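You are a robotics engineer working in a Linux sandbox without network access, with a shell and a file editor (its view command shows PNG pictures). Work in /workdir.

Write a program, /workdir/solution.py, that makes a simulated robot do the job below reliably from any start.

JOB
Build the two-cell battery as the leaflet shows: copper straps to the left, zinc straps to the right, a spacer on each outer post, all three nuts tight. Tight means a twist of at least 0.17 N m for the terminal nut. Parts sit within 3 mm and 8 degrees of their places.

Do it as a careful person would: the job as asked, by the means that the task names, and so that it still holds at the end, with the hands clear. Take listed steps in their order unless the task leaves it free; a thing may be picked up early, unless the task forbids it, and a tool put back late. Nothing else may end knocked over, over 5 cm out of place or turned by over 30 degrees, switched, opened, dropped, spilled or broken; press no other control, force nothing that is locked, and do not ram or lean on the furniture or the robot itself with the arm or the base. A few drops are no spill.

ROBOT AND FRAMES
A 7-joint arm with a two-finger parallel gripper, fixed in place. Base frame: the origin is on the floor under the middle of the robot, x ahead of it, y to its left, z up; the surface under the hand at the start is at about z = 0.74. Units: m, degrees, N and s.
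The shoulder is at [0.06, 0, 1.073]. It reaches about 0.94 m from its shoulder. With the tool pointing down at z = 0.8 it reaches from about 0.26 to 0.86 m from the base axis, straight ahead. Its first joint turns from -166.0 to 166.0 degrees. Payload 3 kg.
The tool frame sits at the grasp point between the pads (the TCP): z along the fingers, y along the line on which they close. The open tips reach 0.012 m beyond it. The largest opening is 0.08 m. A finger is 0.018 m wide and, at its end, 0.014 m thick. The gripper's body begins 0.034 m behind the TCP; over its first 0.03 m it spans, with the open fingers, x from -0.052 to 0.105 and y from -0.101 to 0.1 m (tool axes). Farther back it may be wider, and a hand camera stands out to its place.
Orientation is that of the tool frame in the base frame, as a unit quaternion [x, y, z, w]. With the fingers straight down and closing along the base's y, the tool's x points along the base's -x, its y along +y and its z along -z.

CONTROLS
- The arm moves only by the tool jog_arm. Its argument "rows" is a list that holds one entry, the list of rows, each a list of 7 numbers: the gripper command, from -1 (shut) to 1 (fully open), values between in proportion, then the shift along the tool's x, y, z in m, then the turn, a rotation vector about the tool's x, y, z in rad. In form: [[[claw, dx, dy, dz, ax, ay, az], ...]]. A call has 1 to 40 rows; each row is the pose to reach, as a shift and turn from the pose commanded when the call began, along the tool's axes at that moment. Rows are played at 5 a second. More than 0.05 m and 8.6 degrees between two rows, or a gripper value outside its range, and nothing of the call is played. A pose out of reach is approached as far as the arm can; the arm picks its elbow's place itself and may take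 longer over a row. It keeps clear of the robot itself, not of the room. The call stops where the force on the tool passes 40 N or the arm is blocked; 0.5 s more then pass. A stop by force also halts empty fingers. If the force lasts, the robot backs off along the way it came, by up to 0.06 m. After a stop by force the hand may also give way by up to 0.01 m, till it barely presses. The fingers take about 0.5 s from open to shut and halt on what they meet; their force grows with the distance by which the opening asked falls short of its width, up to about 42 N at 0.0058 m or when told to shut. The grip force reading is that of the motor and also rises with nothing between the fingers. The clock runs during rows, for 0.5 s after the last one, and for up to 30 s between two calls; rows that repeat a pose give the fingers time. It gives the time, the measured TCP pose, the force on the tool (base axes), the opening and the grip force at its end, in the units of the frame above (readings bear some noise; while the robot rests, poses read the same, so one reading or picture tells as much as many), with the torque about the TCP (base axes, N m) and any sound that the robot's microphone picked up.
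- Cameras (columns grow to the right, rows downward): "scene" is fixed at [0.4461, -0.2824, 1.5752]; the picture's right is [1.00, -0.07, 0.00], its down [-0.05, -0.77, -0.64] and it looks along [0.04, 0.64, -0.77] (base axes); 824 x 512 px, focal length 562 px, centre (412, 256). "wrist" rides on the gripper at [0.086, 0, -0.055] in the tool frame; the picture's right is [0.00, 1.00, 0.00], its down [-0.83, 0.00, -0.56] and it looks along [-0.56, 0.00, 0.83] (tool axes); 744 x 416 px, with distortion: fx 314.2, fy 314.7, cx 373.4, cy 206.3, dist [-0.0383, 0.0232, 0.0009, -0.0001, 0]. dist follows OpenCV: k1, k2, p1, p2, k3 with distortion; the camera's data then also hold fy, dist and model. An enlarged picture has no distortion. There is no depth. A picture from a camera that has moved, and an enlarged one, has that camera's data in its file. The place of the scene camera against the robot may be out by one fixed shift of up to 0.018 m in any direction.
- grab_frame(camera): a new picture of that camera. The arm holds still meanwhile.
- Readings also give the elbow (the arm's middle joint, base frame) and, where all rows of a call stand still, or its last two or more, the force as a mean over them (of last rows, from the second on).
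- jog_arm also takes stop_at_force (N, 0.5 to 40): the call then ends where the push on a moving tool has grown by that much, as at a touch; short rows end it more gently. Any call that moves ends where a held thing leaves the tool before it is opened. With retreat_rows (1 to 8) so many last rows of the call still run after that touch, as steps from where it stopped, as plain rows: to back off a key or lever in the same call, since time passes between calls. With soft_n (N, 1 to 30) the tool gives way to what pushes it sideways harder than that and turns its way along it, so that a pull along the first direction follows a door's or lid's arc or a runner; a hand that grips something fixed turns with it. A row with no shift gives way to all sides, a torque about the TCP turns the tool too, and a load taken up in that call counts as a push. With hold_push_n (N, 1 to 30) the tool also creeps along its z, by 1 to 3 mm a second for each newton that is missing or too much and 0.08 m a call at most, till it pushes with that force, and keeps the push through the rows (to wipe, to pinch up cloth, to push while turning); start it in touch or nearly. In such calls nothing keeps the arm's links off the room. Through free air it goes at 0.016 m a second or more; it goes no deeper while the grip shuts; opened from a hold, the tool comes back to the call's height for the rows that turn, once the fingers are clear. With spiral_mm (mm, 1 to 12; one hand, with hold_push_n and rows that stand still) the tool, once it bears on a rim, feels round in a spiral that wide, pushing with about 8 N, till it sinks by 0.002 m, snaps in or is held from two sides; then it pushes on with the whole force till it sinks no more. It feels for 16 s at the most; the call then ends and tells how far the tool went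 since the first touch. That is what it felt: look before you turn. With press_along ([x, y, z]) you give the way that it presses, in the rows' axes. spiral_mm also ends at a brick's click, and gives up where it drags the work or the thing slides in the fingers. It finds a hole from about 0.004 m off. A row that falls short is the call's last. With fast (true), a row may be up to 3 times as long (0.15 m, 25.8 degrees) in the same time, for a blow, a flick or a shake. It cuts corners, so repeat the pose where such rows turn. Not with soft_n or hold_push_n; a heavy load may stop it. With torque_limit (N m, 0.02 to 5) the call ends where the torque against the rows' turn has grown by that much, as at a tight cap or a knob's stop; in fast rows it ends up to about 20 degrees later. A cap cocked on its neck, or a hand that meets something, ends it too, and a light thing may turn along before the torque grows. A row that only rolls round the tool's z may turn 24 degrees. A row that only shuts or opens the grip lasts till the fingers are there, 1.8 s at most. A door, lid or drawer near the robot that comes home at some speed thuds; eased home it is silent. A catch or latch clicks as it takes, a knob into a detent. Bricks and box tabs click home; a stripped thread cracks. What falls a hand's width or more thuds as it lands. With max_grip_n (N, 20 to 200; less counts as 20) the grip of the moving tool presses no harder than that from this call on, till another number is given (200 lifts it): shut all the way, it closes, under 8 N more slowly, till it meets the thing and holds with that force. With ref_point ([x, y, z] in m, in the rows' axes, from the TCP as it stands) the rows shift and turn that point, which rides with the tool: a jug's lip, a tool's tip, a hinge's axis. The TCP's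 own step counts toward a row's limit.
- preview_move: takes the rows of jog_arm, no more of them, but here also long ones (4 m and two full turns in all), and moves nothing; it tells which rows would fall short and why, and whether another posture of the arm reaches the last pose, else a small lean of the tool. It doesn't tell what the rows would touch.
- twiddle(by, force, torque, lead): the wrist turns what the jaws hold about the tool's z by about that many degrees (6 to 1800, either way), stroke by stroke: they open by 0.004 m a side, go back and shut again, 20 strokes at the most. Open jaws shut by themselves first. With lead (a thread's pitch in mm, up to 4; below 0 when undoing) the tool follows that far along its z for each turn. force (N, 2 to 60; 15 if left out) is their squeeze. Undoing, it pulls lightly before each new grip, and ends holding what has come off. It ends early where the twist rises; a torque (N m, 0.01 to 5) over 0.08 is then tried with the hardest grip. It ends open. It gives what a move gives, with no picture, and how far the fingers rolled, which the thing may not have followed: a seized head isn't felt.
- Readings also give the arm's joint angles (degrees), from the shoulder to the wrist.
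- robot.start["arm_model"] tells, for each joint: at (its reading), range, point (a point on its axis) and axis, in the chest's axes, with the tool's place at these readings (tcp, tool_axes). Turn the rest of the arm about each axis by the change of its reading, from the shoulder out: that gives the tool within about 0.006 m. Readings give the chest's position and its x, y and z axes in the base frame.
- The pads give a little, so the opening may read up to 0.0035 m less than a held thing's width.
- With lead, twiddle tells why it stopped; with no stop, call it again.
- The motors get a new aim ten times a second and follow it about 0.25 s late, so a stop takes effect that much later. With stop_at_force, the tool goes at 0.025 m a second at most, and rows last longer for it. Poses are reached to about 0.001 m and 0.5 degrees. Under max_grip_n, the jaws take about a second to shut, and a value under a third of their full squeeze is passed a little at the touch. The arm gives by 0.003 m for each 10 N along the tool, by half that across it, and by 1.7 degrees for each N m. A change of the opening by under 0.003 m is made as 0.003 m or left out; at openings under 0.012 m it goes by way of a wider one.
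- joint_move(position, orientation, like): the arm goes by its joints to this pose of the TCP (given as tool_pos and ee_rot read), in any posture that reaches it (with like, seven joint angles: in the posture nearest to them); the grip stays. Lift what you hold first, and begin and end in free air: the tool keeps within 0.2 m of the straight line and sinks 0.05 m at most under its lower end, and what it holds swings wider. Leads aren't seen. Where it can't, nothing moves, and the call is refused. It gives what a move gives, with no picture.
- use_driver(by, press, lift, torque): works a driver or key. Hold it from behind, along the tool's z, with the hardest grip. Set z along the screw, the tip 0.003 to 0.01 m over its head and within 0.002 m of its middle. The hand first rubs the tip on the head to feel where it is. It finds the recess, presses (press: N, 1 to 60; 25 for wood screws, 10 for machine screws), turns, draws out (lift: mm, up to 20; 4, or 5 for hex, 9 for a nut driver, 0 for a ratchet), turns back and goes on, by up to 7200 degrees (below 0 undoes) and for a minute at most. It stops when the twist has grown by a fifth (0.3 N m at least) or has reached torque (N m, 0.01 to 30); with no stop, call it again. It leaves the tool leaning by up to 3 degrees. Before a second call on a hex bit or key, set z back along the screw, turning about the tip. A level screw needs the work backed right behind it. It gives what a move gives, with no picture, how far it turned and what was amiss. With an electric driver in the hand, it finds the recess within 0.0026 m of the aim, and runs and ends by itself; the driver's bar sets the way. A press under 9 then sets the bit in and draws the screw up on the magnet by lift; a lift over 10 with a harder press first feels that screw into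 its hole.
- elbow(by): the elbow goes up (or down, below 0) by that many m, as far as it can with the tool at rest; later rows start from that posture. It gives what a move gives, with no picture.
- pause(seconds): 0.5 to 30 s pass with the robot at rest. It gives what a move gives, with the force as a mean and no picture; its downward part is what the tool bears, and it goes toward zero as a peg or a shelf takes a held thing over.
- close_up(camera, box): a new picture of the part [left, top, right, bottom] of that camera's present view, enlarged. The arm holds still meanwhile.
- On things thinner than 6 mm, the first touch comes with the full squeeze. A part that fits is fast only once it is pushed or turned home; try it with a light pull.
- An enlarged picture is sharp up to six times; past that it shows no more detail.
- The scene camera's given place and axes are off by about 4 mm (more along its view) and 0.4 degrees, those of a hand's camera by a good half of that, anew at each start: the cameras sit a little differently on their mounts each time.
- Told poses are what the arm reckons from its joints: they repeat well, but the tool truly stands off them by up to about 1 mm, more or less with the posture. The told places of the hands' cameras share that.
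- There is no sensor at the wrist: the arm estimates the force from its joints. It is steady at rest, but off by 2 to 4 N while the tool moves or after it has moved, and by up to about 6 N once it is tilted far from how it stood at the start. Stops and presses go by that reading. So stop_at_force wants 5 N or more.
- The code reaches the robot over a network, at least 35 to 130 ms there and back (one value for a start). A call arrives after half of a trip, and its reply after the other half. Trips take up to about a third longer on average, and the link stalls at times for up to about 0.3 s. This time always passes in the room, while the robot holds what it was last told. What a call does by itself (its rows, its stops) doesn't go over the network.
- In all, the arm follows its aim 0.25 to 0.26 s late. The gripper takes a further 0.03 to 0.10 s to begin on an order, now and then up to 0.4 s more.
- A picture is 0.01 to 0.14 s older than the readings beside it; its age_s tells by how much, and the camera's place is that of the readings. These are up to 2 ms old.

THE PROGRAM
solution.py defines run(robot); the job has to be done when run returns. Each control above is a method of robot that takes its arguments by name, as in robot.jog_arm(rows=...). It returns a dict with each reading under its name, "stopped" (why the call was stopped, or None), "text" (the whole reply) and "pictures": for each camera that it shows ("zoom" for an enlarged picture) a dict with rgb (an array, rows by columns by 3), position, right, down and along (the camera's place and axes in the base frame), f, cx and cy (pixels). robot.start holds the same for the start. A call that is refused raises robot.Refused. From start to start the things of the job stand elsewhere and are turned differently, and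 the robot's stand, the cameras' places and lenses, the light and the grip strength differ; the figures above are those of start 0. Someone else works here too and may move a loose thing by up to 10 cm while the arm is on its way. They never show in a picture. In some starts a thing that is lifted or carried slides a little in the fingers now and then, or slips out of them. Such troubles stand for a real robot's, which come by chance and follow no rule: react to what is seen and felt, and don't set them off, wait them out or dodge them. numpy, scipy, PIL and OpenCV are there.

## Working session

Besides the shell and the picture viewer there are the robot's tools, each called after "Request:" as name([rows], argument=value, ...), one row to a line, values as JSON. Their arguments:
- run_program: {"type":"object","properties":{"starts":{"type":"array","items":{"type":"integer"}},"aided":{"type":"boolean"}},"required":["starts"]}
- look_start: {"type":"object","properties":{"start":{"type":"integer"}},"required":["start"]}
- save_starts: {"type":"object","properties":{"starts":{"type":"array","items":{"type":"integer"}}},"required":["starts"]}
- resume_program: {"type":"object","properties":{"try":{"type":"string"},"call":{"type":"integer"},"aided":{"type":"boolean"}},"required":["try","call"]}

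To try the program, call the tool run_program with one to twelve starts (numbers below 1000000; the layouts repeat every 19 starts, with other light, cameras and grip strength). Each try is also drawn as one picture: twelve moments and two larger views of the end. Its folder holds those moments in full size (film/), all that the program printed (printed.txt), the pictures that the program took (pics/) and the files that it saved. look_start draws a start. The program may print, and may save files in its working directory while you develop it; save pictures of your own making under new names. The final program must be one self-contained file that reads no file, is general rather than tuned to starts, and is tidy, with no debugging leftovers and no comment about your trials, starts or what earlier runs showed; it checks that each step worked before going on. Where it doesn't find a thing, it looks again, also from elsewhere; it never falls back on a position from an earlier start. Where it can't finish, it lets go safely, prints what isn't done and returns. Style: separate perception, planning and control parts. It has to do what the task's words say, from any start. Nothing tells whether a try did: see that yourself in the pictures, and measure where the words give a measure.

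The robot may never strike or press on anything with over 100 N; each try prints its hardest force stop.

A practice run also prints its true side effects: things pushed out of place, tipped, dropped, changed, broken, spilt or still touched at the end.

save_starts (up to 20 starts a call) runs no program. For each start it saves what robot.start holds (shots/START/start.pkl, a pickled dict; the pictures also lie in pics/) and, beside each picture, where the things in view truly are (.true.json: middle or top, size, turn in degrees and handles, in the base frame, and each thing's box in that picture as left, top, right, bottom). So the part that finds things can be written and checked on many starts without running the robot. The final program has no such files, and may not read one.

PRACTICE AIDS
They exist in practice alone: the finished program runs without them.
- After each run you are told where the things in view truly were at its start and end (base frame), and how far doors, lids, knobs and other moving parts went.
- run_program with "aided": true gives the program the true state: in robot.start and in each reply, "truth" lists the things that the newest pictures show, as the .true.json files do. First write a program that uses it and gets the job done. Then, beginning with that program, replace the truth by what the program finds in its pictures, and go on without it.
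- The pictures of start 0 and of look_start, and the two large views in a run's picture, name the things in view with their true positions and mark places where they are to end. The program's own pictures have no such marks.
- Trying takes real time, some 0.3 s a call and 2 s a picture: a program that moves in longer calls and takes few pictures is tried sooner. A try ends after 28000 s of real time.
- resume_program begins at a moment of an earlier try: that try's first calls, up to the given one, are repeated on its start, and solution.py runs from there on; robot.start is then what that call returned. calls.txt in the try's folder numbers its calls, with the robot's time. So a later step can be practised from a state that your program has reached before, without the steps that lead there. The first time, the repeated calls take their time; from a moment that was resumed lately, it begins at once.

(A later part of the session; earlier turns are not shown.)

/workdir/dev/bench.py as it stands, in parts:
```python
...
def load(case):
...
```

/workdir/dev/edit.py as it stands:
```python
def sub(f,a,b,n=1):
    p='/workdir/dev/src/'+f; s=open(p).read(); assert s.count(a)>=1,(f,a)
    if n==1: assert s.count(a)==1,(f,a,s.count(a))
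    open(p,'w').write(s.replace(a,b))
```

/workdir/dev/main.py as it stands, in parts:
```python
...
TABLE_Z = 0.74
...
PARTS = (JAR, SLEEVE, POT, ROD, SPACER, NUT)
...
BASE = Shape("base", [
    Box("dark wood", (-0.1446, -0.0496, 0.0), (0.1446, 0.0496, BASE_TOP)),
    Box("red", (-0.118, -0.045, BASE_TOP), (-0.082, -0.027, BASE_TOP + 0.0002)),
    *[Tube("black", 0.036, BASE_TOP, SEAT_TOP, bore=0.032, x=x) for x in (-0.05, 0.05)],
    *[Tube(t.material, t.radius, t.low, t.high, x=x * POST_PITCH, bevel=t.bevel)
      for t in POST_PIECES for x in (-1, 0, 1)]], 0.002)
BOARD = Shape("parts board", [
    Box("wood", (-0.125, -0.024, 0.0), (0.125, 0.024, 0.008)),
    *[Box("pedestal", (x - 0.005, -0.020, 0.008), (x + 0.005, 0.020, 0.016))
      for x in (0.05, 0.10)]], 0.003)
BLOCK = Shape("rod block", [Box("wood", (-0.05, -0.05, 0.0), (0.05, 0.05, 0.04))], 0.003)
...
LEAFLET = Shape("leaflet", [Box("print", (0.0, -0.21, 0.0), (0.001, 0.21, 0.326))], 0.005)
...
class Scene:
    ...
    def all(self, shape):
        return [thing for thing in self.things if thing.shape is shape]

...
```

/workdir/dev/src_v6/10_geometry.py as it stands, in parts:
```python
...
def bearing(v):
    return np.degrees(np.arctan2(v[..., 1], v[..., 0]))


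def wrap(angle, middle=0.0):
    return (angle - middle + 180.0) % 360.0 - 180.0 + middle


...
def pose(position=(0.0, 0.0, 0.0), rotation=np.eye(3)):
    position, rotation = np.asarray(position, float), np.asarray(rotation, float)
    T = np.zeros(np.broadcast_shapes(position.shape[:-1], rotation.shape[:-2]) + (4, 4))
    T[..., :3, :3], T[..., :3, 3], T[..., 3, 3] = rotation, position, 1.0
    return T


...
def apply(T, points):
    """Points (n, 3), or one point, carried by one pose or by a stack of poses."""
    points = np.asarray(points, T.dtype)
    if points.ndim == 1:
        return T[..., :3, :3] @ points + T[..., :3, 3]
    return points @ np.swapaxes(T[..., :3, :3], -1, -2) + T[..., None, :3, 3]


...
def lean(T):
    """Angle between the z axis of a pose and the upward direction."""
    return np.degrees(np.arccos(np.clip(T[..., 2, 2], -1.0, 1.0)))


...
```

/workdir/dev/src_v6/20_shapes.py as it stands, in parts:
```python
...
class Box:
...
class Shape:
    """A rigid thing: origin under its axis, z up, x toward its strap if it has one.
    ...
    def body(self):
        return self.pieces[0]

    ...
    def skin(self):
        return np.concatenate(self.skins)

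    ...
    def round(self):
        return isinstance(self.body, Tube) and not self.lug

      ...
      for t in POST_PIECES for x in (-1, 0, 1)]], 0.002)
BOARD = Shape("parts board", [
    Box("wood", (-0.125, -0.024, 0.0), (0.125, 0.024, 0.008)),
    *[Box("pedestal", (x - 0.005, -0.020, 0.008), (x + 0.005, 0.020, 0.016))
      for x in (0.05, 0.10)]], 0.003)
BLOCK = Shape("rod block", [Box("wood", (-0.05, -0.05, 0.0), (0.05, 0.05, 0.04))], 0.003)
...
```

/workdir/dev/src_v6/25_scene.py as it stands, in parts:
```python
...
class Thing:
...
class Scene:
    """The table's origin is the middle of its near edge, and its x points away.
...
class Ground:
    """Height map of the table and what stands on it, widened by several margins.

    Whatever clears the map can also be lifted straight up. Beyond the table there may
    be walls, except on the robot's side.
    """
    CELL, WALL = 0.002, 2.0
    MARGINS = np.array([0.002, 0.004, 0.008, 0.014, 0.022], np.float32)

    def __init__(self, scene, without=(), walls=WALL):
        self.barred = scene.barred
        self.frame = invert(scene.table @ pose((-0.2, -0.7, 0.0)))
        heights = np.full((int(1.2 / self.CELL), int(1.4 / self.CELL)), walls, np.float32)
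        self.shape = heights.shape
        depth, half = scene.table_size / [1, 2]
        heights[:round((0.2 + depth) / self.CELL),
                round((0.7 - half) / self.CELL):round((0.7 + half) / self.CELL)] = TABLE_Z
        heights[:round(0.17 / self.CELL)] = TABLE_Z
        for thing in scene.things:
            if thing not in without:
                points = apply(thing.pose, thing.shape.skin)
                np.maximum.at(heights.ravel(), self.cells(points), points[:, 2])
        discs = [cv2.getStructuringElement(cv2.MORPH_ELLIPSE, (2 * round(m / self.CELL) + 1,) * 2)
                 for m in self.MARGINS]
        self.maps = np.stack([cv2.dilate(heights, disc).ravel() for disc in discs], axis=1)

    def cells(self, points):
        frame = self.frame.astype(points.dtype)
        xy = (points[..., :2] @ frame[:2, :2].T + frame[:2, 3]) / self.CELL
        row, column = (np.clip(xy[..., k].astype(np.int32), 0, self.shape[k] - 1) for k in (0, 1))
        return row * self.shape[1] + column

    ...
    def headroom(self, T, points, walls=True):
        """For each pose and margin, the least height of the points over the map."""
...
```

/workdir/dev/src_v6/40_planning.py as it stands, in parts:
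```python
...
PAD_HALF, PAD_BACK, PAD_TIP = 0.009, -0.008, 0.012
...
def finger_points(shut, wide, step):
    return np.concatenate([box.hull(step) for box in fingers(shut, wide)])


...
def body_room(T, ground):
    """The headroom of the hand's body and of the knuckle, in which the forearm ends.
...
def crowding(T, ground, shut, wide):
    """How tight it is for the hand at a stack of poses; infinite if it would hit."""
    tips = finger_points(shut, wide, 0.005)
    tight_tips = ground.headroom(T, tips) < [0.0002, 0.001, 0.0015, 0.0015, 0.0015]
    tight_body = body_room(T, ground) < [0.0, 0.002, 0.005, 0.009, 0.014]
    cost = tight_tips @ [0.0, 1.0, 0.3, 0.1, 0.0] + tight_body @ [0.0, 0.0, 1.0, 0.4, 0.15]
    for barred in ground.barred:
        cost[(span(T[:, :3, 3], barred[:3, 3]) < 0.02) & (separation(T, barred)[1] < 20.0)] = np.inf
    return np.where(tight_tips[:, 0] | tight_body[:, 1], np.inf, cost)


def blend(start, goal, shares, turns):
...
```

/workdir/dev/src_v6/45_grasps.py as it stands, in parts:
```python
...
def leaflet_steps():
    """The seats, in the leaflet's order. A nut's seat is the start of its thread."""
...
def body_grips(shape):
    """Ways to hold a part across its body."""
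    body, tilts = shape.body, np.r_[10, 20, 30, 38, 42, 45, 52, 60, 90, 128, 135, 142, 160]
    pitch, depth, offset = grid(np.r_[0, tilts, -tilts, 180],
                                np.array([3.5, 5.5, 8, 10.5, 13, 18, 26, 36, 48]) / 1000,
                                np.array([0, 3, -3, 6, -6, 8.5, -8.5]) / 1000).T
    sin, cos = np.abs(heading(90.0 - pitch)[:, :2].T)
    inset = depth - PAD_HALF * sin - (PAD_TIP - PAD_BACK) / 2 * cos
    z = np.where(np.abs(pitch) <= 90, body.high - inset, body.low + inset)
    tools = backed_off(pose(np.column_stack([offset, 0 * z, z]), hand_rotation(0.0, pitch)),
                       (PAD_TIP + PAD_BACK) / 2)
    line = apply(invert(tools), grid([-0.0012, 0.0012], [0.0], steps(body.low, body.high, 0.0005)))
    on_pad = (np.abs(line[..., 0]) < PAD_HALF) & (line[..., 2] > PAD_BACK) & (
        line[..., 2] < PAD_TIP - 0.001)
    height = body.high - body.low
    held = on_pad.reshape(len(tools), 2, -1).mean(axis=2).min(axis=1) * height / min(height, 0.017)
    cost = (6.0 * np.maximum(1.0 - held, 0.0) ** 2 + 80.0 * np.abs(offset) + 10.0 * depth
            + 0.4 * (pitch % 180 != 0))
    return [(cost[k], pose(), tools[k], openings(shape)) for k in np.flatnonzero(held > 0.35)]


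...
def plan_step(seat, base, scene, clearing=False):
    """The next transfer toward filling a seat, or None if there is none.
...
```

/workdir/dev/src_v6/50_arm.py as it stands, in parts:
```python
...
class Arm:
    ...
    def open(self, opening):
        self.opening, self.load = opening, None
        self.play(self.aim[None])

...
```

```bash
cd /workdir/dev; cat > /tmp/sp.py <<'EOF'
import sys; sys.path.insert(0,'/workdir/dev')
from tools import *
import re,os
S={s.name:s for s in (*PARTS,BASE,BOARD,BLOCK,LEAFLET)}
seats={s.name:s for s in leaflet_steps()}
for log in sorted(glob.glob('/workdir/runs/0[23]*/log.txt')):
    d=os.path.dirname(log); n=0; out=[]; done=set()
    for line in open(log):
        m=re.match(r'#(\d+)',line)
        if m: n=int(m.group(1))
        m=re.match(r'== (\w+ spacer) direct cost (\S+) depth (\S+) .* roll (\S+) .* (0.75[5-7])',line)
        if m and os.path.exists(f'{d}/scene_{n}.pkl') and m.group(1) not in done:
            done.add(m.group(1))
            sc=pickle.load(open(f'{d}/scene_{n}.pkl','rb'))
            scene=Scene(sc['table'],sc['size'],[Thing(S[k],T,s) for (k,T),s in zip(sc['things'],sc.get('settled') or [False]*99)])
            base=scene.all(BASE)[0].pose
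            t=plan_step(seats[m.group(1)],base,scene)
            G=t.part.pose@t.grip
            tips=apply(G,finger_points(*t.jaws,0.005)); g=Ground(scene,[t.part])
            rel=wrap(2*(bearing(G[:3,1])-bearing(scene.all(BOARD)[0].pose[:3,0])))/2
            out.append(f"old {m.group(2)} {m.group(3)} {m.group(4)} new {t.cost:.1f} {t.part.pose[2,3]+.004-tips[:,2].min():.4f} tilt {180-lean(G):.0f} skew {rel:.0f} room {1000*g.headroom(G[None],finger_points(*t.jaws,0.005))[0,0]:.1f}")
    if out: print(d[-12:],int(d.split('start')[1])%19,' | '.join(out))
EOF
PYTHONPATH=. python - <<'EOF'
from edit import sub
sub('40_planning.py','''    """How tight it is for the hand at a stack of poses; infinite if it would hit."""
    tips = finger_points(shut, wide, 0.005)
    tight_tips = ground.headroom(T, tips) < [0.0002, 0.001, 0.0015, 0.0015, 0.0015]
    tight_body = body_room(T, ground) < [0.0, 0.002, 0.005, 0.009, 0.014]
    cost = tight_tips @ [0.0, 1.0, 0.3, 0.1, 0.0] + tight_body @ [0.0, 0.0, 1.0, 0.4, 0.15]
''','''    """How tight it is for the hand at a stack of poses; infinite if it would hit.

    Fingertips may skim the table, but a loose thing that they skim could be pinched.
    """
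    room = ground.headroom(T, finger_points(shut, wide, 0.005))
    tight_tips = room < [0.0002, 0.001, 0.0015, 0.0015, 0.0015]
    tight_body = body_room(T, ground) < [0.0, 0.002, 0.005, 0.009, 0.014]
    cost = tight_tips @ [0.0, 1.0, 0.3, 0.1, 0.0] + tight_body @ [0.0, 0.0, 1.0, 0.4, 0.15]
    cost += 2.5 * ((room[:, 0] < 0.0012) & (T[:, 2, 3] > TABLE_Z + PAD_TIP + 0.012))
''')
EOF
python build.py; head -20 tools.py; time python /tmp/sp.py
```

```text
import sys,pickle,cv2,numpy as np,glob,time
sys.path.insert(0,'/workdir/dev')
import build
import main as M
from main import *
from mont import mont
np.set_printoptions(precision=4,suppress=True,linewidth=160)
def fingers_of(T,w):
    out=[]
    for s in(1,-1):
        for lo,hi in(((-.0095,0,-.008),(.0095,.0145,.0125)),):
            out.append(apply(T,grid([lo[0],hi[0]],s*(w/2+np.array([lo[1],hi[1]])),[lo[2],hi[2]])))
        out.append(apply(T,np.r_[grid([-.0105,.0105],s*(w/2+np.array([.005,.017])),[-.004]),grid([-.012,.012],s*(w/2+np.array([.008,.030])),[-.035])]))
    return out
def lv(name,cam):
    p=pickle.load(open(name+'.pkl','rb')); p['rgb']=cv2.imread(name+'.png')[:,:,::-1].copy()
    T=pose(p['tp'],p['tR']); v=View(p,cam,fingers_of(T,p['w'])); v.truth=p['truth']; v.tool=T; v.w=p['w']; return v
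def draw(v,items,mask=True,gain=1.0):
    im=np.clip(v.rgb[:,:,::-1]*gain,0,255).astype(np.uint8).copy()
    if mask:
/020_start63 6 old 1.6 0.0035 39/50 new 1.6 0.0035 tilt 0 skew 22 room 2.7
/020_start68 11 old 1.6 0.0035 52/50 new 1.6 0.0035 tilt 0 skew 42 room 2.8 | old 1.6 0.0035 43/38 new 1.6 0.0035 tilt 0 skew 27 room 2.7
/021_start61 4 old 1.9 0.0055 19/40 new 1.9 0.0055 tilt 0 skew -0 room 6.8 | old 1.6 0.0035 43/41 new 1.6 0.0035 tilt 0 skew 30 room 1.7
/021_start65 8 old 2.0 0.0055 20/48 new 2.0 0.0055 tilt 0 skew 6 room 6.6
022_start101 6 old 1.9 0.0055 30/44 new 1.9 0.0055 tilt 0 skew 7 room 6.7 | old 1.9 0.0055 24/50 new 1.9 0.0055 tilt 0 skew 7 room 6.8
022_start103 8 old 2.1 0.0055 5/48 new 2.1 0.0055 tilt 0 skew -9 room 6.8
022_start108 13 old 1.9 0.0055 24/48 new 1.9 0.0055 tilt 0 skew 11 room 7.0 | old 1.9 0.0055 17/39 new 1.9 0.0055 tilt 0 skew 11 room 7.0
/022_start97 2 old 1.9 0.0055 32/49 new 1.9 0.0055 tilt 0 skew -0 room 6.7 | old 1.9 0.0055 27/39 new 1.9 0.0055 tilt 0 skew -0 room 6.8
/022_start99 4 old 1.9 0.0055 19/40 new 1.9 0.0055 tilt 0 skew -1 room 6.3 | old 1.9 0.0055 14/42 new 1.9 0.0055 tilt 0 skew -1 room 6.6
026_start106 11 old 1.9 0.0055 13/49 new 1.9 0.0055 tilt 0 skew -3 room 6.9 | old 1.9 0.0055 7/52 new 1.9 0.0055 tilt 0 skew -3 room 7.0
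026_start131 17 old 1.9 0.0055 16/50 new 1.9 0.0055 tilt 0 skew -3 room 7.1 | old 1.9 0.0055 12/52 new 1.9 0.0055 tilt 0 skew -3 room 7.2
026_start135 2 old 1.6 0.0035 72/49 new 1.6 0.0035 tilt 0 skew 45 room 2.1 | old 1.6 0.0035 47/39 new 1.6 0.0035 tilt 0 skew 15 room 2.1
028_start142 9 old 1.9 0.0055 28/44 new 1.9 0.0055 tilt 0 skew -2 room 7.3 | old 1.9 0.0055 23/47 new 1.9 0.0055 tilt 0 skew -2 room 7.1
028_start144 11 old 1.9 0.0055 28/50 new 1.9 0.0055 tilt 0 skew 12 room 6.9 | old 1.9 0.0055 22/38 new 1.9 0.0055 tilt 0 skew 12 room 7.0
028_start145 12 old 1.9 0.0055 -3/47 new 1.9 0.0055 tilt 0 skew 3 room 6.7 | old 1.9 0.0055 -8/48 new 1.9 0.0055 tilt 0 skew 3 room 7.0
028_start147 14 old 1.9 0.0055 10/46 new 1.9 0.0055 tilt 0 skew 7 room 7.0 | old 1.9 0.0055 5/48 new 1.9 0.0055 tilt 0 skew 7 room 7.0
028_start148 15 old 2.0 0.0055 19/44 new 2.0 0.0055 tilt 0 skew -1 room 6.9 | old 2.3 0.0055 14/47 new 2.3 0.0055 tilt 0 skew -1 room 7.0
028_start150 17 old 1.9 0.0055 31/51 new 1.9 0.0055 tilt 0 skew 12 room 2.9 | old 1.9 0.0055 12/52 new 1.9 0.0055 tilt 0 skew -3 room 7.0
028_start151 18 old 1.9 0.0055 18/44 new 1.9 0.0055 tilt 0 skew -1 room 6.7 | old 1.9 0.0055 13/45 new 1.9 0.0055 tilt 0 skew -1 room 7.1
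029_start152 0 old 1.9 0.0055 31/49 new 1.9 0.0055 tilt 0 skew 1 room 6.9 | old 1.9 0.0055 26/52 new 1.9 0.0055 tilt 0 skew 1 room 7.0
029_start155 3 old 1.6 0.0035 56/39 new 1.6 0.0035 tilt 0 skew 45 room 2.3 | old 1.6 0.0035 2/43 new 1.6 0.0035 tilt 0 skew -15 room 2.3
029_start158 6 old 1.9 0.0055 30/44 new 1.9 0.0055 tilt 0 skew 7 room 7.5 | old 2.0 0.0035 45/50 new 2.1 0.0055 tilt 0 skew 7 room 7.0
029_start160 8 old 1.6 0.0035 70/44 new 1.6 0.0035 tilt 0 skew 51 room 2.2 | old 1.8 0.0035 5/48 new 1.8 0.0035 tilt 0 skew -9 room 9.7
029_start163 11 old 1.9 0.0055 28/50 new 1.9 0.0055 tilt 0 skew 12 room 6.8 | old 1.9 0.0055 22/38 new 1.9 0.0055 tilt 0 skew 12 room 6.9
029_start165 13 old 2.0 0.0035 40/40 new 2.0 0.0035 tilt 0 skew 26 room 1.4
029_start168 16 old 1.6 0.0035 55/39 new 1.6 0.0035 tilt 0 skew 45 room 2.0 | old 1.6 0.0035 46/42 new 1.6 0.0035 tilt 0 skew 30 room 1.7
030_start152 0 old 1.9 0.0055 31/49 new 1.9 0.0055 tilt 0 skew 1 room 6.8 | old 1.9 0.0055 26/52 new 1.9 0.0055 tilt 0 skew 1 room 7.0
030_start156 4 old 1.6 0.0035 59/39 new 1.6 0.0035 tilt 0 skew 45 room 1.9 | old 1.6 0.0035 49/41 new 1.6 0.0035 tilt 0 skew 30 room 2.0
030_start167 15 old 1.7 0.0035 49/44 new 1.7 0.0035 tilt 0 skew 30 room 1.7 | old 2.0 0.0055 14/47 new 2.0 0.0055 tilt 0 skew -0 room 7.2
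030_start170 18 old 1.6 0.0035 58/44 new 1.6 0.0035 tilt 0 skew 44 room 2.2 | old 1.9 0.0055 18/45 new 1.9 0.0055 tilt 0 skew -1 room 7.4
032_start173 2 old 1.9 0.0055 32/49 new 1.9 0.0055 tilt 0 skew -0 room 6.9 | old 1.9 0.0055 26/39 new 1.9 0.0055 tilt 0 skew -0 room 7.2
032_start174 3 old 1.9 0.0055 11/39 new 1.9 0.0055 tilt 0 skew 0 room 7.0 | old 2.8 0.0041 2/43 new 2.8 0.0055 tilt 10 skew -15 room 2.0
034_start179 8 old 1.9 0.0055 26/44 new 1.9 0.0055 tilt 0 skew 6 room 7.2 | old 2.0 0.0055 20/48 new 2.0 0.0055 tilt 0 skew 6 room 7.1
034_start180 9 old 1.6 0.0035 73/44 new 1.6 0.0035 tilt 0 skew 43 room 1.7 | old 1.9 0.0055 23/47 new 1.9 0.0055 tilt 0 skew -2 room 7.4
034_start181 10 old 1.9 0.0055 25/44 new 1.9 0.0055 tilt 0 skew 3 room 6.8
034_start182 11 old 1.9 0.0055 13/50 new 1.9 0.0055 tilt 0 skew -3 room 7.0 | old 1.9 0.0055 7/38 new 1.9 0.0055 tilt 0 skew -3 room 7.1
034_start183 12 old 1.9 0.0055 -3/47 new 1.9 0.0055 tilt 0 skew 3 room 6.8 | old 1.9 0.0055 -8/49 new 1.9 0.0055 tilt 0 skew 3 room 6.7
034_start184 13 old 1.1 0.0055 9/48 new 1.1 0.0055 tilt 0 skew -4 room 7.0 | old 1.9 0.0055 2/39 new 1.9 0.0055 tilt 0 skew -4 room 7.0
039_start185 14 old 1.9 0.0055 5/46 new 1.9 0.0055 tilt 0 skew 7 room 7.4 | old 1.9 0.0055 -5/48 new 1.9 0.0055 tilt 0 skew -8 room 6.8
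039_start187 16 old 1.6 0.0035 55/39 new 1.6 0.0035 tilt 0 skew 46 room 1.9 | old 1.6 0.0035 46/42 new 1.6 0.0035 tilt 0 skew 31 room 1.7
039_start188 17 old 1.9 0.0055 17/51 new 1.9 0.0055 tilt 0 skew -3 room 6.8 | old 1.9 0.0055 12/52 new 1.9 0.0055 tilt 0 skew -3 room 7.0
039_start190 0 old 1.6 0.0035 71/49 new 1.6 0.0035 tilt 0 skew 47 room 2.0 | old 1.6 0.0035 46/52 new 1.6 0.0035 tilt 0 skew 17 room 2.1
039_start191 1 old 1.9 0.0055 10/50 new 1.9 0.0055 tilt 0 skew -0 room 6.8 | old 1.9 0.0055 4/38 new 1.9 0.0055 tilt 0 skew -0 room 6.8
039_start192 2 old 1.6 0.0035 72/49 new 1.6 0.0035 tilt 0 skew 45 room 1.8 | old 1.6 0.0035 47/39 new 1.6 0.0035 tilt 0 skew 15 room 1.7
real	3m1.504s
user	3m0.827s
sys	0m0.230s
```

```bash
cd /workdir/dev; cp src_v6/40_planning.py src/40_planning.py; PYTHONPATH=. python - <<'EOF'
from edit import sub
sub('45_grasps.py','''    """Ways to hold a part across its body."""
''','''    """Ways to hold a part across its body. The very tips may also pinch what it lies on."""
''')
sub('45_grasps.py','''            + 0.4 * (pitch % 180 != 0))
''','''            + 0.4 * (pitch % 180 != 0) + 2.0 * (depth < 0.004))
''')
EOF
python build.py; diff -r src src_v6; python - <<'EOF'
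import sys; sys.path.insert(0,'/workdir/dev')
from tools import *
for s in PARTS:
    g=body_grips(s); print(s.name,len(g),[round(float(x[0]),2) for x in sorted(g,key=lambda x:x[0])[:12]])
EOF
time python /tmp/sp.py | sed -e 's/tilt 0 //g' | cut -c1-200
```

```text
diff -r src/45_grasps.py src_v6/45_grasps.py
77c77
<     """Ways to hold a part across its body. The very tips may also pinch what it lies on."""
---
>     """Ways to hold a part across its body."""
93c93
<             + 0.4 * (pitch % 180 != 0) + 2.0 * (depth < 0.004))
---
>             + 0.4 * (pitch % 180 != 0))
jar 866 [0.18, 0.18, 0.26, 0.26, 0.36, 0.36, 0.42, 0.42, 0.42, 0.42, 0.48, 0.48]
copper sleeve 988 [0.18, 0.18, 0.26, 0.26, 0.36, 0.36, 0.42, 0.42, 0.42, 0.42, 0.48, 0.48]
porous pot 988 [0.18, 0.18, 0.26, 0.26, 0.36, 0.36, 0.42, 0.42, 0.42, 0.42, 0.48, 0.48]
zinc rod 1000 [0.18, 0.18, 0.26, 0.26, 0.36, 0.36, 0.42, 0.42, 0.42, 0.42, 0.48, 0.48]
spacer 746 [0.05, 0.05, 0.08, 0.08, 0.11, 0.11, 0.13, 0.13, 0.18, 0.18, 0.29, 0.29]
nut 680 [0.13, 0.13, 0.16, 0.16, 0.18, 0.18, 0.37, 0.37, 0.37, 0.37, 0.4, 0.4]
/020_start63 6 old 1.6 0.0035 39/50 new 1.8 0.0055 tilt 10 skew 7 room 8.7
/020_start68 11 old 1.6 0.0035 52/50 new 1.9 0.0055 skew 27 room 0.7 | old 1.6 0.0035 43/38 new 1.9 0.0055 skew 27 room 0.7
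/021_start61 4 old 1.9 0.0055 19/40 new 1.9 0.0055 skew -0 room 6.8 | old 1.6 0.0035 43/41 new 2.8 0.0055 tilt 10 skew 30 room 0.4
/021_start65 8 old 2.0 0.0055 20/48 new 2.0 0.0055 skew 6 room 6.6
022_start101 6 old 1.9 0.0055 30/44 new 1.9 0.0055 skew 7 room 6.7 | old 1.9 0.0055 24/50 new 1.9 0.0055 skew 7 room 6.8
022_start103 8 old 2.1 0.0055 5/48 new 2.1 0.0055 skew -9 room 6.8
022_start108 13 old 1.9 0.0055 24/48 new 1.9 0.0055 skew 11 room 7.0 | old 1.9 0.0055 17/39 new 1.9 0.0055 skew 11 room 7.0
/022_start97 2 old 1.9 0.0055 32/49 new 1.9 0.0055 skew -0 room 6.7 | old 1.9 0.0055 27/39 new 1.9 0.0055 skew -0 room 6.8
/022_start99 4 old 1.9 0.0055 19/40 new 1.9 0.0055 skew -1 room 6.3 | old 1.9 0.0055 14/42 new 1.9 0.0055 skew -1 room 6.6
026_start106 11 old 1.9 0.0055 13/49 new 1.9 0.0055 skew -3 room 6.9 | old 1.9 0.0055 7/52 new 1.9 0.0055 skew -3 room 7.0
026_start131 17 old 1.9 0.0055 16/50 new 1.9 0.0055 skew -3 room 7.1 | old 1.9 0.0055 12/52 new 1.9 0.0055 skew -3 room 7.2
026_start135 2 old 1.6 0.0035 72/49 new 1.9 0.0055 skew -0 room 8.1 | old 1.6 0.0035 47/39 new 1.9 0.0055 skew -0 room 8.1
028_start142 9 old 1.9 0.0055 28/44 new 1.9 0.0055 skew -2 room 7.3 | old 1.9 0.0055 23/47 new 1.9 0.0055 skew -2 room 7.1
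028_start144 11 old 1.9 0.0055 28/50 new 1.9 0.0055 skew 12 room 6.9 | old 1.9 0.0055 22/38 new 1.9 0.0055 skew 12 room 7.0
028_start145 12 old 1.9 0.0055 -3/47 new 1.9 0.0055 skew 3 room 6.7 | old 1.9 0.0055 -8/48 new 1.9 0.0055 skew 3 room 7.0
028_start147 14 old 1.9 0.0055 10/46 new 1.9 0.0055 skew 7 room 7.0 | old 1.9 0.0055 5/48 new 1.9 0.0055 skew 7 room 7.0
028_start148 15 old 2.0 0.0055 19/44 new 2.0 0.0055 skew -1 room 6.9 | old 2.3 0.0055 14/47 new 2.3 0.0055 skew -1 room 7.0
028_start150 17 old 1.9 0.0055 31/51 new 1.9 0.0055 skew 12 room 2.9 | old 1.9 0.0055 12/52 new 1.9 0.0055 skew -3 room 7.0
028_start151 18 old 1.9 0.0055 18/44 new 1.9 0.0055 skew -1 room 6.7 | old 1.9 0.0055 13/45 new 1.9 0.0055 skew -1 room 7.1
029_start152 0 old 1.9 0.0055 31/49 new 1.9 0.0055 skew 1 room 6.9 | old 1.9 0.0055 26/52 new 1.9 0.0055 skew 1 room 7.0
029_start155 3 old 1.6 0.0035 56/39 new 1.9 0.0055 skew 30 room 0.3 | old 1.6 0.0035 2/43 new 1.9 0.0055 skew -15 room 0.3
029_start158 6 old 1.9 0.0055 30/44 new 1.9 0.0055 skew 7 room 7.5 | old 2.0 0.0035 45/50 new 2.1 0.0055 skew 7 room 7.0
029_start160 8 old 1.6 0.0035 70/44 new 1.9 0.0055 skew 21 room 0.2 | old 1.8 0.0035 5/48 new 2.0 0.0055 skew -9 room 7.7
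029_start163 11 old 1.9 0.0055 28/50 new 1.9 0.0055 skew 12 room 6.8 | old 1.9 0.0055 22/38 new 1.9 0.0055 skew 12 room 6.9
029_start165 13 old 2.0 0.0035 40/40 new 2.8 0.0055 tilt 10 skew 41 room 0.2
029_start168 16 old 1.6 0.0035 55/39 new 1.9 0.0055 skew 0 room 7.7 | old 1.6 0.0035 46/42 new 1.9 0.0055 skew 0 room 7.7
030_start152 0 old 1.9 0.0055 31/49 new 1.9 0.0055 skew 1 room 6.8 | old 1.9 0.0055 26/52 new 1.9 0.0055 skew 1 room 7.0
030_start156 4 old 1.6 0.0035 59/39 new 1.9 0.0055 skew -0 room 8.0 | old 1.6 0.0035 49/41 new 1.9 0.0055 skew -0 room 8.0
030_start167 15 old 1.7 0.0035 49/44 new 1.9 0.0055 skew -0 room 7.6 | old 2.0 0.0055 14/47 new 2.0 0.0055 skew -0 room 7.2
030_start170 18 old 1.6 0.0035 58/44 new 1.9 0.0055 skew -1 room 7.4 | old 1.9 0.0055 18/45 new 1.9 0.0055 skew -1 room 7.4
032_start173 2 old 1.9 0.0055 32/49 new 1.9 0.0055 skew -0 room 6.9 | old 1.9 0.0055 26/39 new 1.9 0.0055 skew -0 room 7.2
032_start174 3 old 1.9 0.0055 11/39 new 1.9 0.0055 skew 0 room 7.0 | old 2.8 0.0041 2/43 new 2.8 0.0055 tilt 10 skew -15 room 2.0
034_start179 8 old 1.9 0.0055 26/44 new 1.9 0.0055 skew 6 room 7.2 | old 2.0 0.0055 20/48 new 2.0 0.0055 skew 6 room 7.1
034_start180 9 old 1.6 0.0035 73/44 new 1.9 0.0055 skew -2 room 7.7 | old 1.9 0.0055 23/47 new 1.9 0.0055 skew -2 room 7.4
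034_start181 10 old 1.9 0.0055 25/44 new 1.9 0.0055 skew 3 room 6.8
034_start182 11 old 1.9 0.0055 13/50 new 1.9 0.0055 skew -3 room 7.0 | old 1.9 0.0055 7/38 new 1.9 0.0055 skew -3 room 7.1
034_start183 12 old 1.9 0.0055 -3/47 new 1.9 0.0055 skew 3 room 6.8 | old 1.9 0.0055 -8/49 new 1.9 0.0055 skew 3 room 6.7
034_start184 13 old 1.1 0.0055 9/48 new 1.1 0.0055 skew -4 room 7.0 | old 1.9 0.0055 2/39 new 1.9 0.0055 skew -4 room 7.0
039_start185 14 old 1.9 0.0055 5/46 new 1.9 0.0055 skew 7 room 7.4 | old 1.9 0.0055 -5/48 new 1.9 0.0055 skew -8 room 6.8
039_start187 16 old 1.6 0.0035 55/39 new 1.9 0.0055 skew 1 room 7.7 | old 1.6 0.0035 46/42 new 1.9 0.0055 skew 1 room 7.7
039_start188 17 old 1.9 0.0055 17/51 new 1.9 0.0055 skew -3 room 6.8 | old 1.9 0.0055 12/52 new 1.9 0.0055 skew -3 room 7.0
039_start190 0 old 1.6 0.0035 71/49 new 1.9 0.0055 skew 2 room 8.1 | old 1.6 0.0035 46/52 new 1.9 0.0055 skew 2 room 8.1
039_start191 1 old 1.9 0.0055 10/50 new 1.9 0.0055 skew -0 room 6.8 | old 1.9 0.0055 4/38 new 1.9 0.0055 skew -0 room 6.8
039_start192 2 old 1.6 0.0035 72/49 new 1.9 0.0055 skew -0 room 7.7 | old 1.6 0.0035 47/39 new 1.9 0.0055 skew -0 room 7.7
real	3m14.102s
user	3m13.107s
sys	0m0.226s
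```

```bash
cd /workdir/dev; cat > /tmp/sp2.py <<'EOF'
import sys; sys.path.insert(0,'/workdir/dev')
from tools import *
import re,os
for f in sorted(glob.glob('/workdir/runs/0[23]*/scene.pkl')):
    sc=pickle.load(open(f,'rb'))
    b=[T for k,T in sc['things'] if k=='parts board']; sp=[T[2,3] for k,T in sc['things'] if k=='spacer']
    bl=[T[2,3] for k,T in sc['things'] if k=='rod block']; ba=[T[2,3] for k,T in sc['things'] if k=='base']
    if b: print(f[14:-10],'board %.1f lean %.1f'%(1000*(b[0][2,3]-.74),lean(b[0])),'spacers',np.round(1000*(np.array(sp)-.756),1),'block',np.round(1000*(np.array(bl)-.74),1),'base',np.round(1000*(np.array(ba)-.74),1))
EOF
python /tmp/sp2.py | head -90; grep -n "def locate\b" -A32 src/30_vision.py; grep -n "def locate(" -A32 src/*.py | head -80
```

```text
020_start59 board 0.9 lean 0.1 spacers [1.4 1.2] block [0.4] base [-0.]
020_start61 board -0.1 lean 0.1 spacers [0.2 0.2] block [0.4] base [-0.]
020_start63 board 0.9 lean 0.0 spacers [1.4 1.4] block [1.] base [-0.]
020_start65 board 0.5 lean 0.0 spacers [1.3 0.8] block [0.4] base [0.]
020_start67 board 0.3 lean 0.1 spacers [1.2 0.7] block [0.7] base [-0.]
020_start68 board -0.4 lean 0.1 spacers [-0.1 -0.1] block [0.6] base [0.]
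021_start59 board 0.7 lean 0.1 spacers [1.1 1. ] block [0.3] base [-0.]
021_start61 board -0.1 lean 0.1 spacers [0.2 0.1] block [0.2] base [-0.]
021_start65 board 0.6 lean 0.0 spacers [1.3 1. ] block [0.4] base [0.]
021_start67 board 0.6 lean 0.1 spacers [1.5 1.4] block [0.5] base [0.]
021_start70 board 0.3 lean 0.1 spacers [0.9 0.7] block [0.3] base [0.1]
021_start72 board 0.4 lean 0.1 spacers [1.5 1.1] block [0.5] base [0.]
022_start101 board 0.6 lean 0.1 spacers [1.  0.8] block [0.7] base [0.]
022_start103 board 1.0 lean 0.1 spacers [1.4 1.7] block [0.5] base [-0.]
022_start105 board 0.7 lean 0.0 spacers [1.2 0.9] block [0.5] base [0.1]
022_start108 board 0.0 lean 0.1 spacers [0.7 0.7] block [-0.] base [-0.]
022_start97 board 1.2 lean 0.1 spacers [1.4 1.3] block [0.9] base [-0.1]
022_start99 board 0.9 lean 0.1 spacers [1.1 0.7] block [-0.2] base [0.1]
024_start113 board 0.5 lean 0.1 spacers [0.1 0.3] block [0.4] base [-0.]
025_start113 board 0.4 lean 0.1 spacers [0.1 0.2] block [0.3] base [-0.]
026_start106 board 0.1 lean 0.1 spacers [0.8 0.7] block [-0.3] base [-0.1]
026_start131 board 0.2 lean 0.0 spacers [1.  0.9] block [0.3] base [0.]
026_start132 board 0.4 lean 0.1 spacers [0.8 0.9] block [0.] base [-0.]
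026_start135 board 1.1 lean 0.1 spacers [1.2 1.1] block [0.1] base [-0.1]
027_start132 board 0.4 lean 0.1 spacers [0.8 0.9] block [0.] base [-0.]
028_start138 board 1.0 lean 0.1 spacers [1.5 1.5] block [0.5] base [-0.1]
028_start142 board 0.3 lean 0.1 spacers [0.9 1.1] block [0.2] base [0.]
028_start144 board 0.0 lean 0.1 spacers [0.6 0.5] block [-0.2] base [0.]
028_start145 board 0.8 lean 0.1 spacers [1.4 1.1] block [0.6] base [-0.1]
028_start147 board 0.5 lean 0.1 spacers [1. 1.] block [0.7] base [0.]
028_start148 board 0.1 lean 0.1 spacers [0.7 0.8] block [0.9] base [-0.1]
028_start150 board 0.5 lean 0.1 spacers [1.  0.8] block [0.1] base [-0.]
028_start151 board 0.1 lean 0.1 spacers [0.8 0.5] block [0.3] base [-0.1]
029_start152 board 0.1 lean 0.1 spacers [0.6 0.4] block [0.1] base [0.1]
029_start155 board -0.8 lean 0.2 spacers [0.9 0.9] block [0.6] base [-0.]
029_start158 board 0.0 lean 0.0 spacers [0.7 0.6] block [0.7] base [-0.]
029_start160 board -0.0 lean 0.0 spacers [0.6 0.9] block [0.3] base [0.]
029_start163 board 0.5 lean 0.1 spacers [1.1 1. ] block [0.4] base [-0.]
029_start165 board 1.0 lean 0.1 spacers [1.6 1.8] block [0.2] base [-0.]
029_start167 board 0.1 lean 0.0 spacers [0.8 0.6] block [0.2] base [0.]
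029_start168 board -0.3 lean 0.1 spacers [0.9 0.5] block [-0.3] base [-0.1]
030_start152 board 0.2 lean 0.2 spacers [0.6 0.3] block [0.2] base [0.]
030_start153 board 0.5 lean 0.2 spacers [1.2 1.4] block [0.5] base [0.]
030_start154 board 0.6 lean 0.1 spacers [0.9 0.7] block [-0.1] base [0.1]
030_start156 board -0.6 lean 0.2 spacers [0.5 0.8] block [0.5] base [0.1]
030_start159 board 1.5 lean 0.1 spacers [1.5 1.7] block [0.5] base [0.]
030_start162 board 0.5 lean 0.1 spacers [1.  0.6] block [0.] base [-0.1]
030_start167 board 0.2 lean 0.0 spacers [0.6 0.9] block [0.1] base [0.]
030_start170 board -1.0 lean 0.1 spacers [-0.8  0.2] block [-1.] base [-0.1]
032_start173 board 0.0 lean 0.1 spacers [0.7 0.5] block [-0.8] base [-0.1]
032_start174 board 1.0 lean 0.1 spacers [1.4 1.4] block [0.6] base [0.1]
034_start179 board 0.5 lean 0.1 spacers [1.3 1.5] block [0.2] base [0.]
034_start180 board -0.6 lean 0.1 spacers [0.4 0.8] block [0.5] base [0.]
034_start181 board 0.7 lean 0.2 spacers [1.6 1.3] block [0.1] base [0.]
034_start182 board 0.0 lean 0.1 spacers [0.7 0.6] block [0.5] base [-0.1]
034_start183 board -0.4 lean 0.1 spacers [-0.3 -0.2] block [-0.2] base [-0.]
034_start184 board -0.1 lean 0.1 spacers [0.4 0.5] block [0.3] base [-0.]
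035_start173 board -0.1 lean 0.1 spacers [90.2 85.9] block [0.5] base [-0.1]
039_start185 board 0.2 lean 0.1 spacers [0.6 0.6] block [-0.4] base [-0.]
039_start186 board 0.2 lean 0.1 spacers [1.4 0.7] block [0.3] base [0.]
039_start187 board 0.6 lean 0.1 spacers [1.6 1.2] block [-0.3] base [-0.1]
039_start188 board -0.1 lean 0.0 spacers [0. 0.] block [0.3] base [-0.]
039_start189 board 0.6 lean 0.2 spacers [1.6 1.5] block [1.] base [0.]
039_start190 board 1.2 lean 0.1 spacers [1.4 1.5] block [0.9] base [0.1]
039_start191 board 0.4 lean 0.1 spacers [0.6 0.6] block [0.5] base [0.]
039_start192 board 0.3 lean 0.1 spacers [0.7 0.8] block [0.3] base [0.]
src/35_search.py:214:def locate(shape, guess, views, others, error=0.003):
src/35_search.py-215-    """Refines a rough pose. A thing counts as level unless a leaning pose fits clearly better."""
src/35_search.py-216-    views = best_views(shape, guess, views, 4)
src/35_search.py-217-    yaw = np.degrees(error / shape.size) if not shape.round else 0.01
src/35_search.py-218-    level = Fit(guess)
src/35_search.py-219-    if lean(guess) < 30:
src/35_search.py-220-        standing, floor = upright(guess, shape.middle), TABLE_Z + SOCKET_FLOOR * (shape is ROD)
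src/35_search.py-221-        if standing[2, 3] < floor + 0.004:
src/35_search.py-222-            standing = at_height(standing, floor)
src/35_search.py-223-        level = fit_shape(shape, standing, views, (error, error, 0.0005, 0.1, 0.1, yaw), 3 * error,
src/35_search.py-224-                          others=others)
src/35_search.py-225-        if shape not in PARTS:
src/35_search.py-226-            return level
src/35_search.py-227-    tilt = np.degrees(min(error / shape.size, 0.2))
src/35_search.py-228-    free = fit_shape(shape, guess, views, (error, error, 0.003, tilt, tilt, tilt), 3 * error,
src/35_search.py-229-                     others=others)
src/35_search.py-230-    sunk = max(TABLE_Z - 0.001 - apply(free.pose, shape.hull)[:, 2].min(), 0.0)
src/35_search.py-231-    return free if free.quality > level.quality + 0.05 + 30.0 * sunk else level
src/35_search.py-232-
src/35_search.py-233-
src/35_search.py-234-def shows_end(shape, T, view):
src/35_search.py-235-    """Whether a view shows the face at one end of a part, at more than a grazing angle."""
src/35_search.py-236-    eye = apply(invert(T), view.eye) - shape.middle
src/35_search.py-237-    return abs(eye[2]) - shape.middle[2] > 0.07 * np.linalg.norm(eye)
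src/35_search.py-238-
src/35_search.py-239-
src/35_search.py-240-def right_way_up(shape, fit, views, others, bias=1.0):
src/35_search.py-241-    """Turns a fit end for end, if the views speak for that more than bias times as much."""
src/35_search.py-242-    flipped = locate(shape, end_for_end(shape, fit.pose), views, others)
src/35_search.py-243-    return flipped if flipped.evidence > bias * max(fit.evidence, 20.0) else fit
src/35_search.py-244-
src/35_search.py-245-
src/35_search.py-246-def locate_held(shape, tool, hold, view, others):
```

```bash
cd /workdir/dev; cp src_v6/45_grasps.py src/45_grasps.py; PYTHONPATH=. python - <<'EOF'
from edit import sub
sub('25_scene.py','''    be walls, except on the robot's side.
''','''    be walls, except on the robot's side. The board's ridges count as a little higher than
    they are, lest the fingers pinch one together with the spacer on it.
''')
sub('25_scene.py','''                np.maximum.at(heights.ravel(), self.cells(points), points[:, 2])
''','''                ridge = (thing.shape is BOARD) & (thing.shape.skin[:, 2] > 0.015)
                np.maximum.at(heights.ravel(), self.cells(points), points[:, 2] + 0.003 * ridge)
''')
EOF
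python build.py; sed -i "s/            G=t.part.pose@t.grip/            if t is None: out.append('NONE'); continue\n            G=t.part.pose@t.grip/" /tmp/sp.py; sed -i "s/^for log in sorted(glob.glob('\/workdir\/runs\/0\[23\]\*\/log.txt')):/for log in sorted(glob.glob('\/workdir\/runs\/0[23]*\/log.txt'))[int(sys.argv[1])::2]:/" /tmp/sp.py; (python /tmp/sp.py 0 > /tmp/a0 & python /tmp/sp.py 1 > /tmp/a1; wait); cat /tmp/a0 /tmp/a1 | sort -k2n | sed -e 's/tilt 0 //g' | cut -c1-200
```

```text
029_start152 0 old 1.9 0.0055 31/49 new 1.9 0.0055 skew 1 room 6.9 | old 1.9 0.0055 26/52 new 1.9 0.0055 skew 1 room 7.0
030_start152 0 old 1.9 0.0055 31/49 new 1.9 0.0055 skew 1 room 6.8 | old 1.9 0.0055 26/52 new 1.9 0.0055 skew 1 room 7.0
039_start190 0 old 1.6 0.0035 71/49 new 1.9 0.0055 skew 2 room 8.1 | old 1.6 0.0035 46/52 new 1.9 0.0055 skew 2 room 8.1
039_start191 1 old 1.9 0.0055 10/50 new 1.9 0.0055 skew -0 room 6.8 | old 1.9 0.0055 4/38 new 1.9 0.0055 skew -0 room 6.8
/022_start97 2 old 1.9 0.0055 32/49 new 1.9 0.0055 skew -0 room 6.7 | old 1.9 0.0055 27/39 new 1.9 0.0055 skew -0 room 6.8
026_start135 2 old 1.6 0.0035 72/49 new 1.9 0.0055 skew -0 room 8.1 | old 1.6 0.0035 47/39 new 1.9 0.0055 skew -0 room 8.1
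032_start173 2 old 1.9 0.0055 32/49 new 1.9 0.0055 skew -0 room 6.9 | old 1.9 0.0055 26/39 new 1.9 0.0055 skew -0 room 7.2
039_start192 2 old 1.6 0.0035 72/49 new 1.9 0.0055 skew -0 room 7.7 | old 1.6 0.0035 47/39 new 1.9 0.0055 skew -0 room 7.7
029_start155 3 old 1.6 0.0035 56/39 new 1.9 0.0055 skew -0 room 8.3 | old 1.6 0.0035 2/43 new 3.0 0.0055 tilt 10 skew -0 room 8.3
032_start174 3 old 1.9 0.0055 11/39 new 1.9 0.0055 skew 0 room 7.0 | old 2.8 0.0041 2/43 new 3.0 0.0055 tilt 10 skew 0 room 6.9
/021_start61 4 old 1.9 0.0055 19/40 new 1.9 0.0055 skew -0 room 6.8 | old 1.6 0.0035 43/41 new 9.4 0.0035 tilt 45 skew -15 room 1.8
/022_start99 4 old 1.9 0.0055 19/40 new 1.9 0.0055 skew -1 room 6.3 | old 1.9 0.0055 14/42 new 1.9 0.0055 skew -1 room 6.6
030_start156 4 old 1.6 0.0035 59/39 new 1.9 0.0055 skew -0 room 8.0 | old 1.6 0.0035 49/41 new 1.9 0.0055 skew -0 room 8.0
/020_start63 6 old 1.6 0.0035 39/50 new 1.9 0.0055 skew 7 room 8.7
022_start101 6 old 1.9 0.0055 30/44 new 1.9 0.0055 skew 7 room 6.7 | old 1.9 0.0055 24/50 new 1.9 0.0055 skew 7 room 6.8
029_start158 6 old 1.9 0.0055 30/44 new 1.9 0.0055 skew 7 room 7.5 | old 2.0 0.0035 45/50 new 2.1 0.0055 skew 7 room 7.0
/021_start65 8 old 2.0 0.0055 20/48 new 2.0 0.0055 skew 6 room 6.6
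022_start103 8 old 2.1 0.0055 5/48 new 2.1 0.0055 skew -9 room 6.8
029_start160 8 old 1.6 0.0035 70/44 new 2.0 0.0055 skew -9 room 7.7 | old 1.8 0.0035 5/48 new 2.0 0.0055 skew -9 room 7.7
034_start179 8 old 1.9 0.0055 26/44 new 1.9 0.0055 skew 6 room 7.2 | old 2.0 0.0055 20/48 new 2.0 0.0055 skew 6 room 7.1
028_start142 9 old 1.9 0.0055 28/44 new 1.9 0.0055 skew -2 room 7.3 | old 1.9 0.0055 23/47 new 1.9 0.0055 skew -2 room 7.1
034_start180 9 old 1.6 0.0035 73/44 new 1.9 0.0055 skew -2 room 7.7 | old 1.9 0.0055 23/47 new 1.9 0.0055 skew -2 room 7.4
034_start181 10 old 1.9 0.0055 25/44 new 1.9 0.0055 skew 3 room 6.8
/020_start68 11 old 1.6 0.0035 52/50 new 1.9 0.0055 skew -3 room 8.7 | old 1.6 0.0035 43/38 new 1.9 0.0055 skew -3 room 8.7
026_start106 11 old 1.9 0.0055 13/49 new 1.9 0.0055 skew -3 room 6.9 | old 1.9 0.0055 7/52 new 1.9 0.0055 skew -3 room 7.0
028_start144 11 old 1.9 0.0055 28/50 new 1.9 0.0055 skew 12 room 6.9 | old 1.9 0.0055 22/38 new 1.9 0.0055 skew 12 room 7.0
029_start163 11 old 1.9 0.0055 28/50 new 1.9 0.0055 skew 12 room 6.8 | old 1.9 0.0055 22/38 new 1.9 0.0055 skew 12 room 6.9
034_start182 11 old 1.9 0.0055 13/50 new 1.9 0.0055 skew -3 room 7.0 | old 1.9 0.0055 7/38 new 1.9 0.0055 skew -3 room 7.1
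028_start145 12 old 1.9 0.0055 -3/47 new 1.9 0.0055 skew 3 room 6.7 | old 1.9 0.0055 -8/48 new 1.9 0.0055 skew 3 room 7.0
034_start183 12 old 1.9 0.0055 -3/47 new 1.9 0.0055 skew 3 room 6.8 | old 1.9 0.0055 -8/49 new 1.9 0.0055 skew 3 room 6.7
022_start108 13 old 1.9 0.0055 24/48 new 1.9 0.0055 skew 11 room 7.0 | old 1.9 0.0055 17/39 new 1.9 0.0055 skew 11 room 7.0
029_start165 13 NONE
034_start184 13 old 1.1 0.0055 9/48 new 1.1 0.0055 skew -4 room 7.0 | old 1.9 0.0055 2/39 new 1.9 0.0055 skew -4 room 7.0
028_start147 14 old 1.9 0.0055 10/46 new 1.9 0.0055 skew 7 room 7.0 | old 1.9 0.0055 5/48 new 1.9 0.0055 skew 7 room 7.0
039_start185 14 old 1.9 0.0055 5/46 new 1.9 0.0055 skew 7 room 7.4 | old 1.9 0.0055 -5/48 new 1.9 0.0055 skew -8 room 6.8
028_start148 15 old 2.0 0.0055 19/44 new 2.0 0.0055 skew -1 room 6.9 | old 2.3 0.0055 14/47 new 2.3 0.0055 skew -1 room 7.0
030_start167 15 old 1.7 0.0035 49/44 new 1.9 0.0055 skew -0 room 7.6 | old 2.0 0.0055 14/47 new 2.0 0.0055 skew -0 room 7.2
029_start168 16 old 1.6 0.0035 55/39 new 1.9 0.0055 skew 0 room 7.7 | old 1.6 0.0035 46/42 new 1.9 0.0055 skew 0 room 7.7
039_start187 16 old 1.6 0.0035 55/39 new 1.9 0.0055 skew 1 room 7.7 | old 1.6 0.0035 46/42 new 1.9 0.0055 skew 1 room 7.7
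026_start131 17 old 1.9 0.0055 16/50 new 1.9 0.0055 skew -3 room 7.1 | old 1.9 0.0055 12/52 new 1.9 0.0055 skew -3 room 7.2
028_start150 17 old 1.9 0.0055 31/51 new 1.9 0.0055 skew 12 room 2.9 | old 1.9 0.0055 12/52 new 1.9 0.0055 skew -3 room 7.0
039_start188 17 old 1.9 0.0055 17/51 new 1.9 0.0055 skew -3 room 6.8 | old 1.9 0.0055 12/52 new 1.9 0.0055 skew -3 room 7.0
028_start151 18 old 1.9 0.0055 18/44 new 1.9 0.0055 skew -1 room 6.7 | old 1.9 0.0055 13/45 new 1.9 0.0055 skew -1 room 7.1
030_start170 18 old 1.6 0.0035 58/44 new 1.9 0.0055 skew -1 room 7.4 | old 1.9 0.0055 18/45 new 1.9 0.0055 skew -1 room 7.4
```

```bash
cd /workdir/dev; cp src_v6/25_scene.py src/25_scene.py; PYTHONPATH=. python - <<'EOF'
from edit import sub
sub('40_planning.py','''    """How tight it is for the hand at a stack of poses; infinite if it would hit."""
    tips = finger_points(shut, wide, 0.005)
    tight_tips = ground.headroom(T, tips) < [0.0002, 0.001, 0.0015, 0.0015, 0.0015]
    tight_body = body_room(T, ground) < [0.0, 0.002, 0.005, 0.009, 0.014]
    cost = tight_tips @ [0.0, 1.0, 0.3, 0.1, 0.0] + tight_body @ [0.0, 0.0, 1.0, 0.4, 0.15]
''','''    """How tight it is for the hand at a stack of poses; infinite if it would hit.

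    Fingertips that skim a ridge of the board could pinch it, so that costs extra.
    """
    room = ground.headroom(T, finger_points(shut, wide, 0.005))
    tight_tips = room < [0.0002, 0.001, 0.0015, 0.0015, 0.0015]
    tight_body = body_room(T, ground) < [0.0, 0.002, 0.005, 0.009, 0.014]
    by_ridge = np.abs(T[:, 2, 3] - PAD_TIP - TABLE_Z - RIDGE_TOP) < 0.0033
    cost = (tight_tips @ [0.0, 1.0, 0.3, 0.1, 0.0] + tight_body @ [0.0, 0.0, 1.0, 0.4, 0.15]
            + 1500.0 * by_ridge * np.maximum(0.004 - room[:, 0], 0.0))
''')
sub('20_shapes.py','''BOARD = Shape("parts board", [
    Box("wood", (-0.125, -0.024, 0.0), (0.125, 0.024, 0.008)),
    *[Box("pedestal", (x - 0.005, -0.020, 0.008), (x + 0.005, 0.020, 0.016))
''','''RIDGE_TOP = 0.016
BOARD = Shape("parts board", [
    Box("wood", (-0.125, -0.024, 0.0), (0.125, 0.024, 0.008)),
    *[Box("pedestal", (x - 0.005, -0.020, 0.008), (x + 0.005, 0.020, RIDGE_TOP))
''')
EOF
python build.py; (python /tmp/sp.py 0 > /tmp/a0 & python /tmp/sp.py 1 > /tmp/a1; wait); cat /tmp/a0 /tmp/a1 | sort -k2n | sed -e 's/tilt 0 //g' | tr '|' '\n' | awk '{print}' | grep -v -E "new (1\.[0-9]|2\.[0-3]) 0.0055 skew -?[0-9] room [678]" | cut -c1-200
```

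```text
039_start190 0 old 1.6 0.0035 71/49 new 1.7 0.0035 skew 2 room 10.1 
 old 1.6 0.0035 46/52 new 1.6 0.0035 skew 2 room 10.1
026_start135 2 old 1.6 0.0035 72/49 new 1.7 0.0035 skew -0 room 10.1 
 old 1.6 0.0035 47/39 new 1.6 0.0035 skew -0 room 10.1
039_start192 2 old 1.6 0.0035 72/49 new 1.7 0.0035 skew -0 room 9.7 
 old 1.6 0.0035 47/39 new 1.6 0.0035 skew -0 room 9.7
029_start155 3 old 1.6 0.0035 56/39 new 1.7 0.0035 skew -0 room 10.3 
 old 1.6 0.0035 2/43 new 2.8 0.0035 skew -0 room 10.3
 old 2.8 0.0041 2/43 new 3.0 0.0055 tilt 10 skew 0 room 6.9
 old 1.6 0.0035 43/41 new 5.1 0.0035 skew 15 room 1.7
030_start156 4 old 1.6 0.0035 59/39 new 1.7 0.0035 skew -0 room 10.0 
 old 1.6 0.0035 49/41 new 1.6 0.0035 skew -0 room 10.0
/020_start63 6 old 1.6 0.0035 39/50 new 1.6 0.0035 skew 7 room 10.7
 old 1.8 0.0035 5/48 new 1.8 0.0035 skew -9 room 9.7
034_start180 9 old 1.6 0.0035 73/44 new 1.7 0.0035 skew -2 room 9.7 
/020_start68 11 old 1.6 0.0035 52/50 new 1.7 0.0035 skew -3 room 10.7 
 old 1.6 0.0035 43/38 new 1.6 0.0035 skew -3 room 10.7
028_start144 11 old 1.9 0.0055 28/50 new 1.9 0.0055 skew 12 room 6.9 
 old 1.9 0.0055 22/38 new 1.9 0.0055 skew 12 room 7.0
029_start163 11 old 1.9 0.0055 28/50 new 1.9 0.0055 skew 12 room 6.8 
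 old 1.9 0.0055 22/38 new 1.9 0.0055 skew 12 room 6.9
022_start108 13 old 1.9 0.0055 24/48 new 1.9 0.0055 skew 11 room 7.0 
 old 1.9 0.0055 17/39 new 1.9 0.0055 skew 11 room 7.0
029_start165 13 old 2.0 0.0035 40/40 new 5.9 0.0035 skew 26 room 1.4
030_start167 15 old 1.7 0.0035 49/44 new 1.7 0.0035 skew -0 room 9.6 
029_start168 16 old 1.6 0.0035 55/39 new 1.7 0.0035 skew 0 room 9.7 
 old 1.6 0.0035 46/42 new 1.6 0.0035 skew 0 room 9.7
039_start187 16 old 1.6 0.0035 55/39 new 1.7 0.0035 skew 1 room 9.7 
 old 1.6 0.0035 46/42 new 1.6 0.0035 skew 1 room 9.7
030_start170 18 old 1.6 0.0035 58/44 new 1.7 0.0035 skew -1 room 10.2 
```

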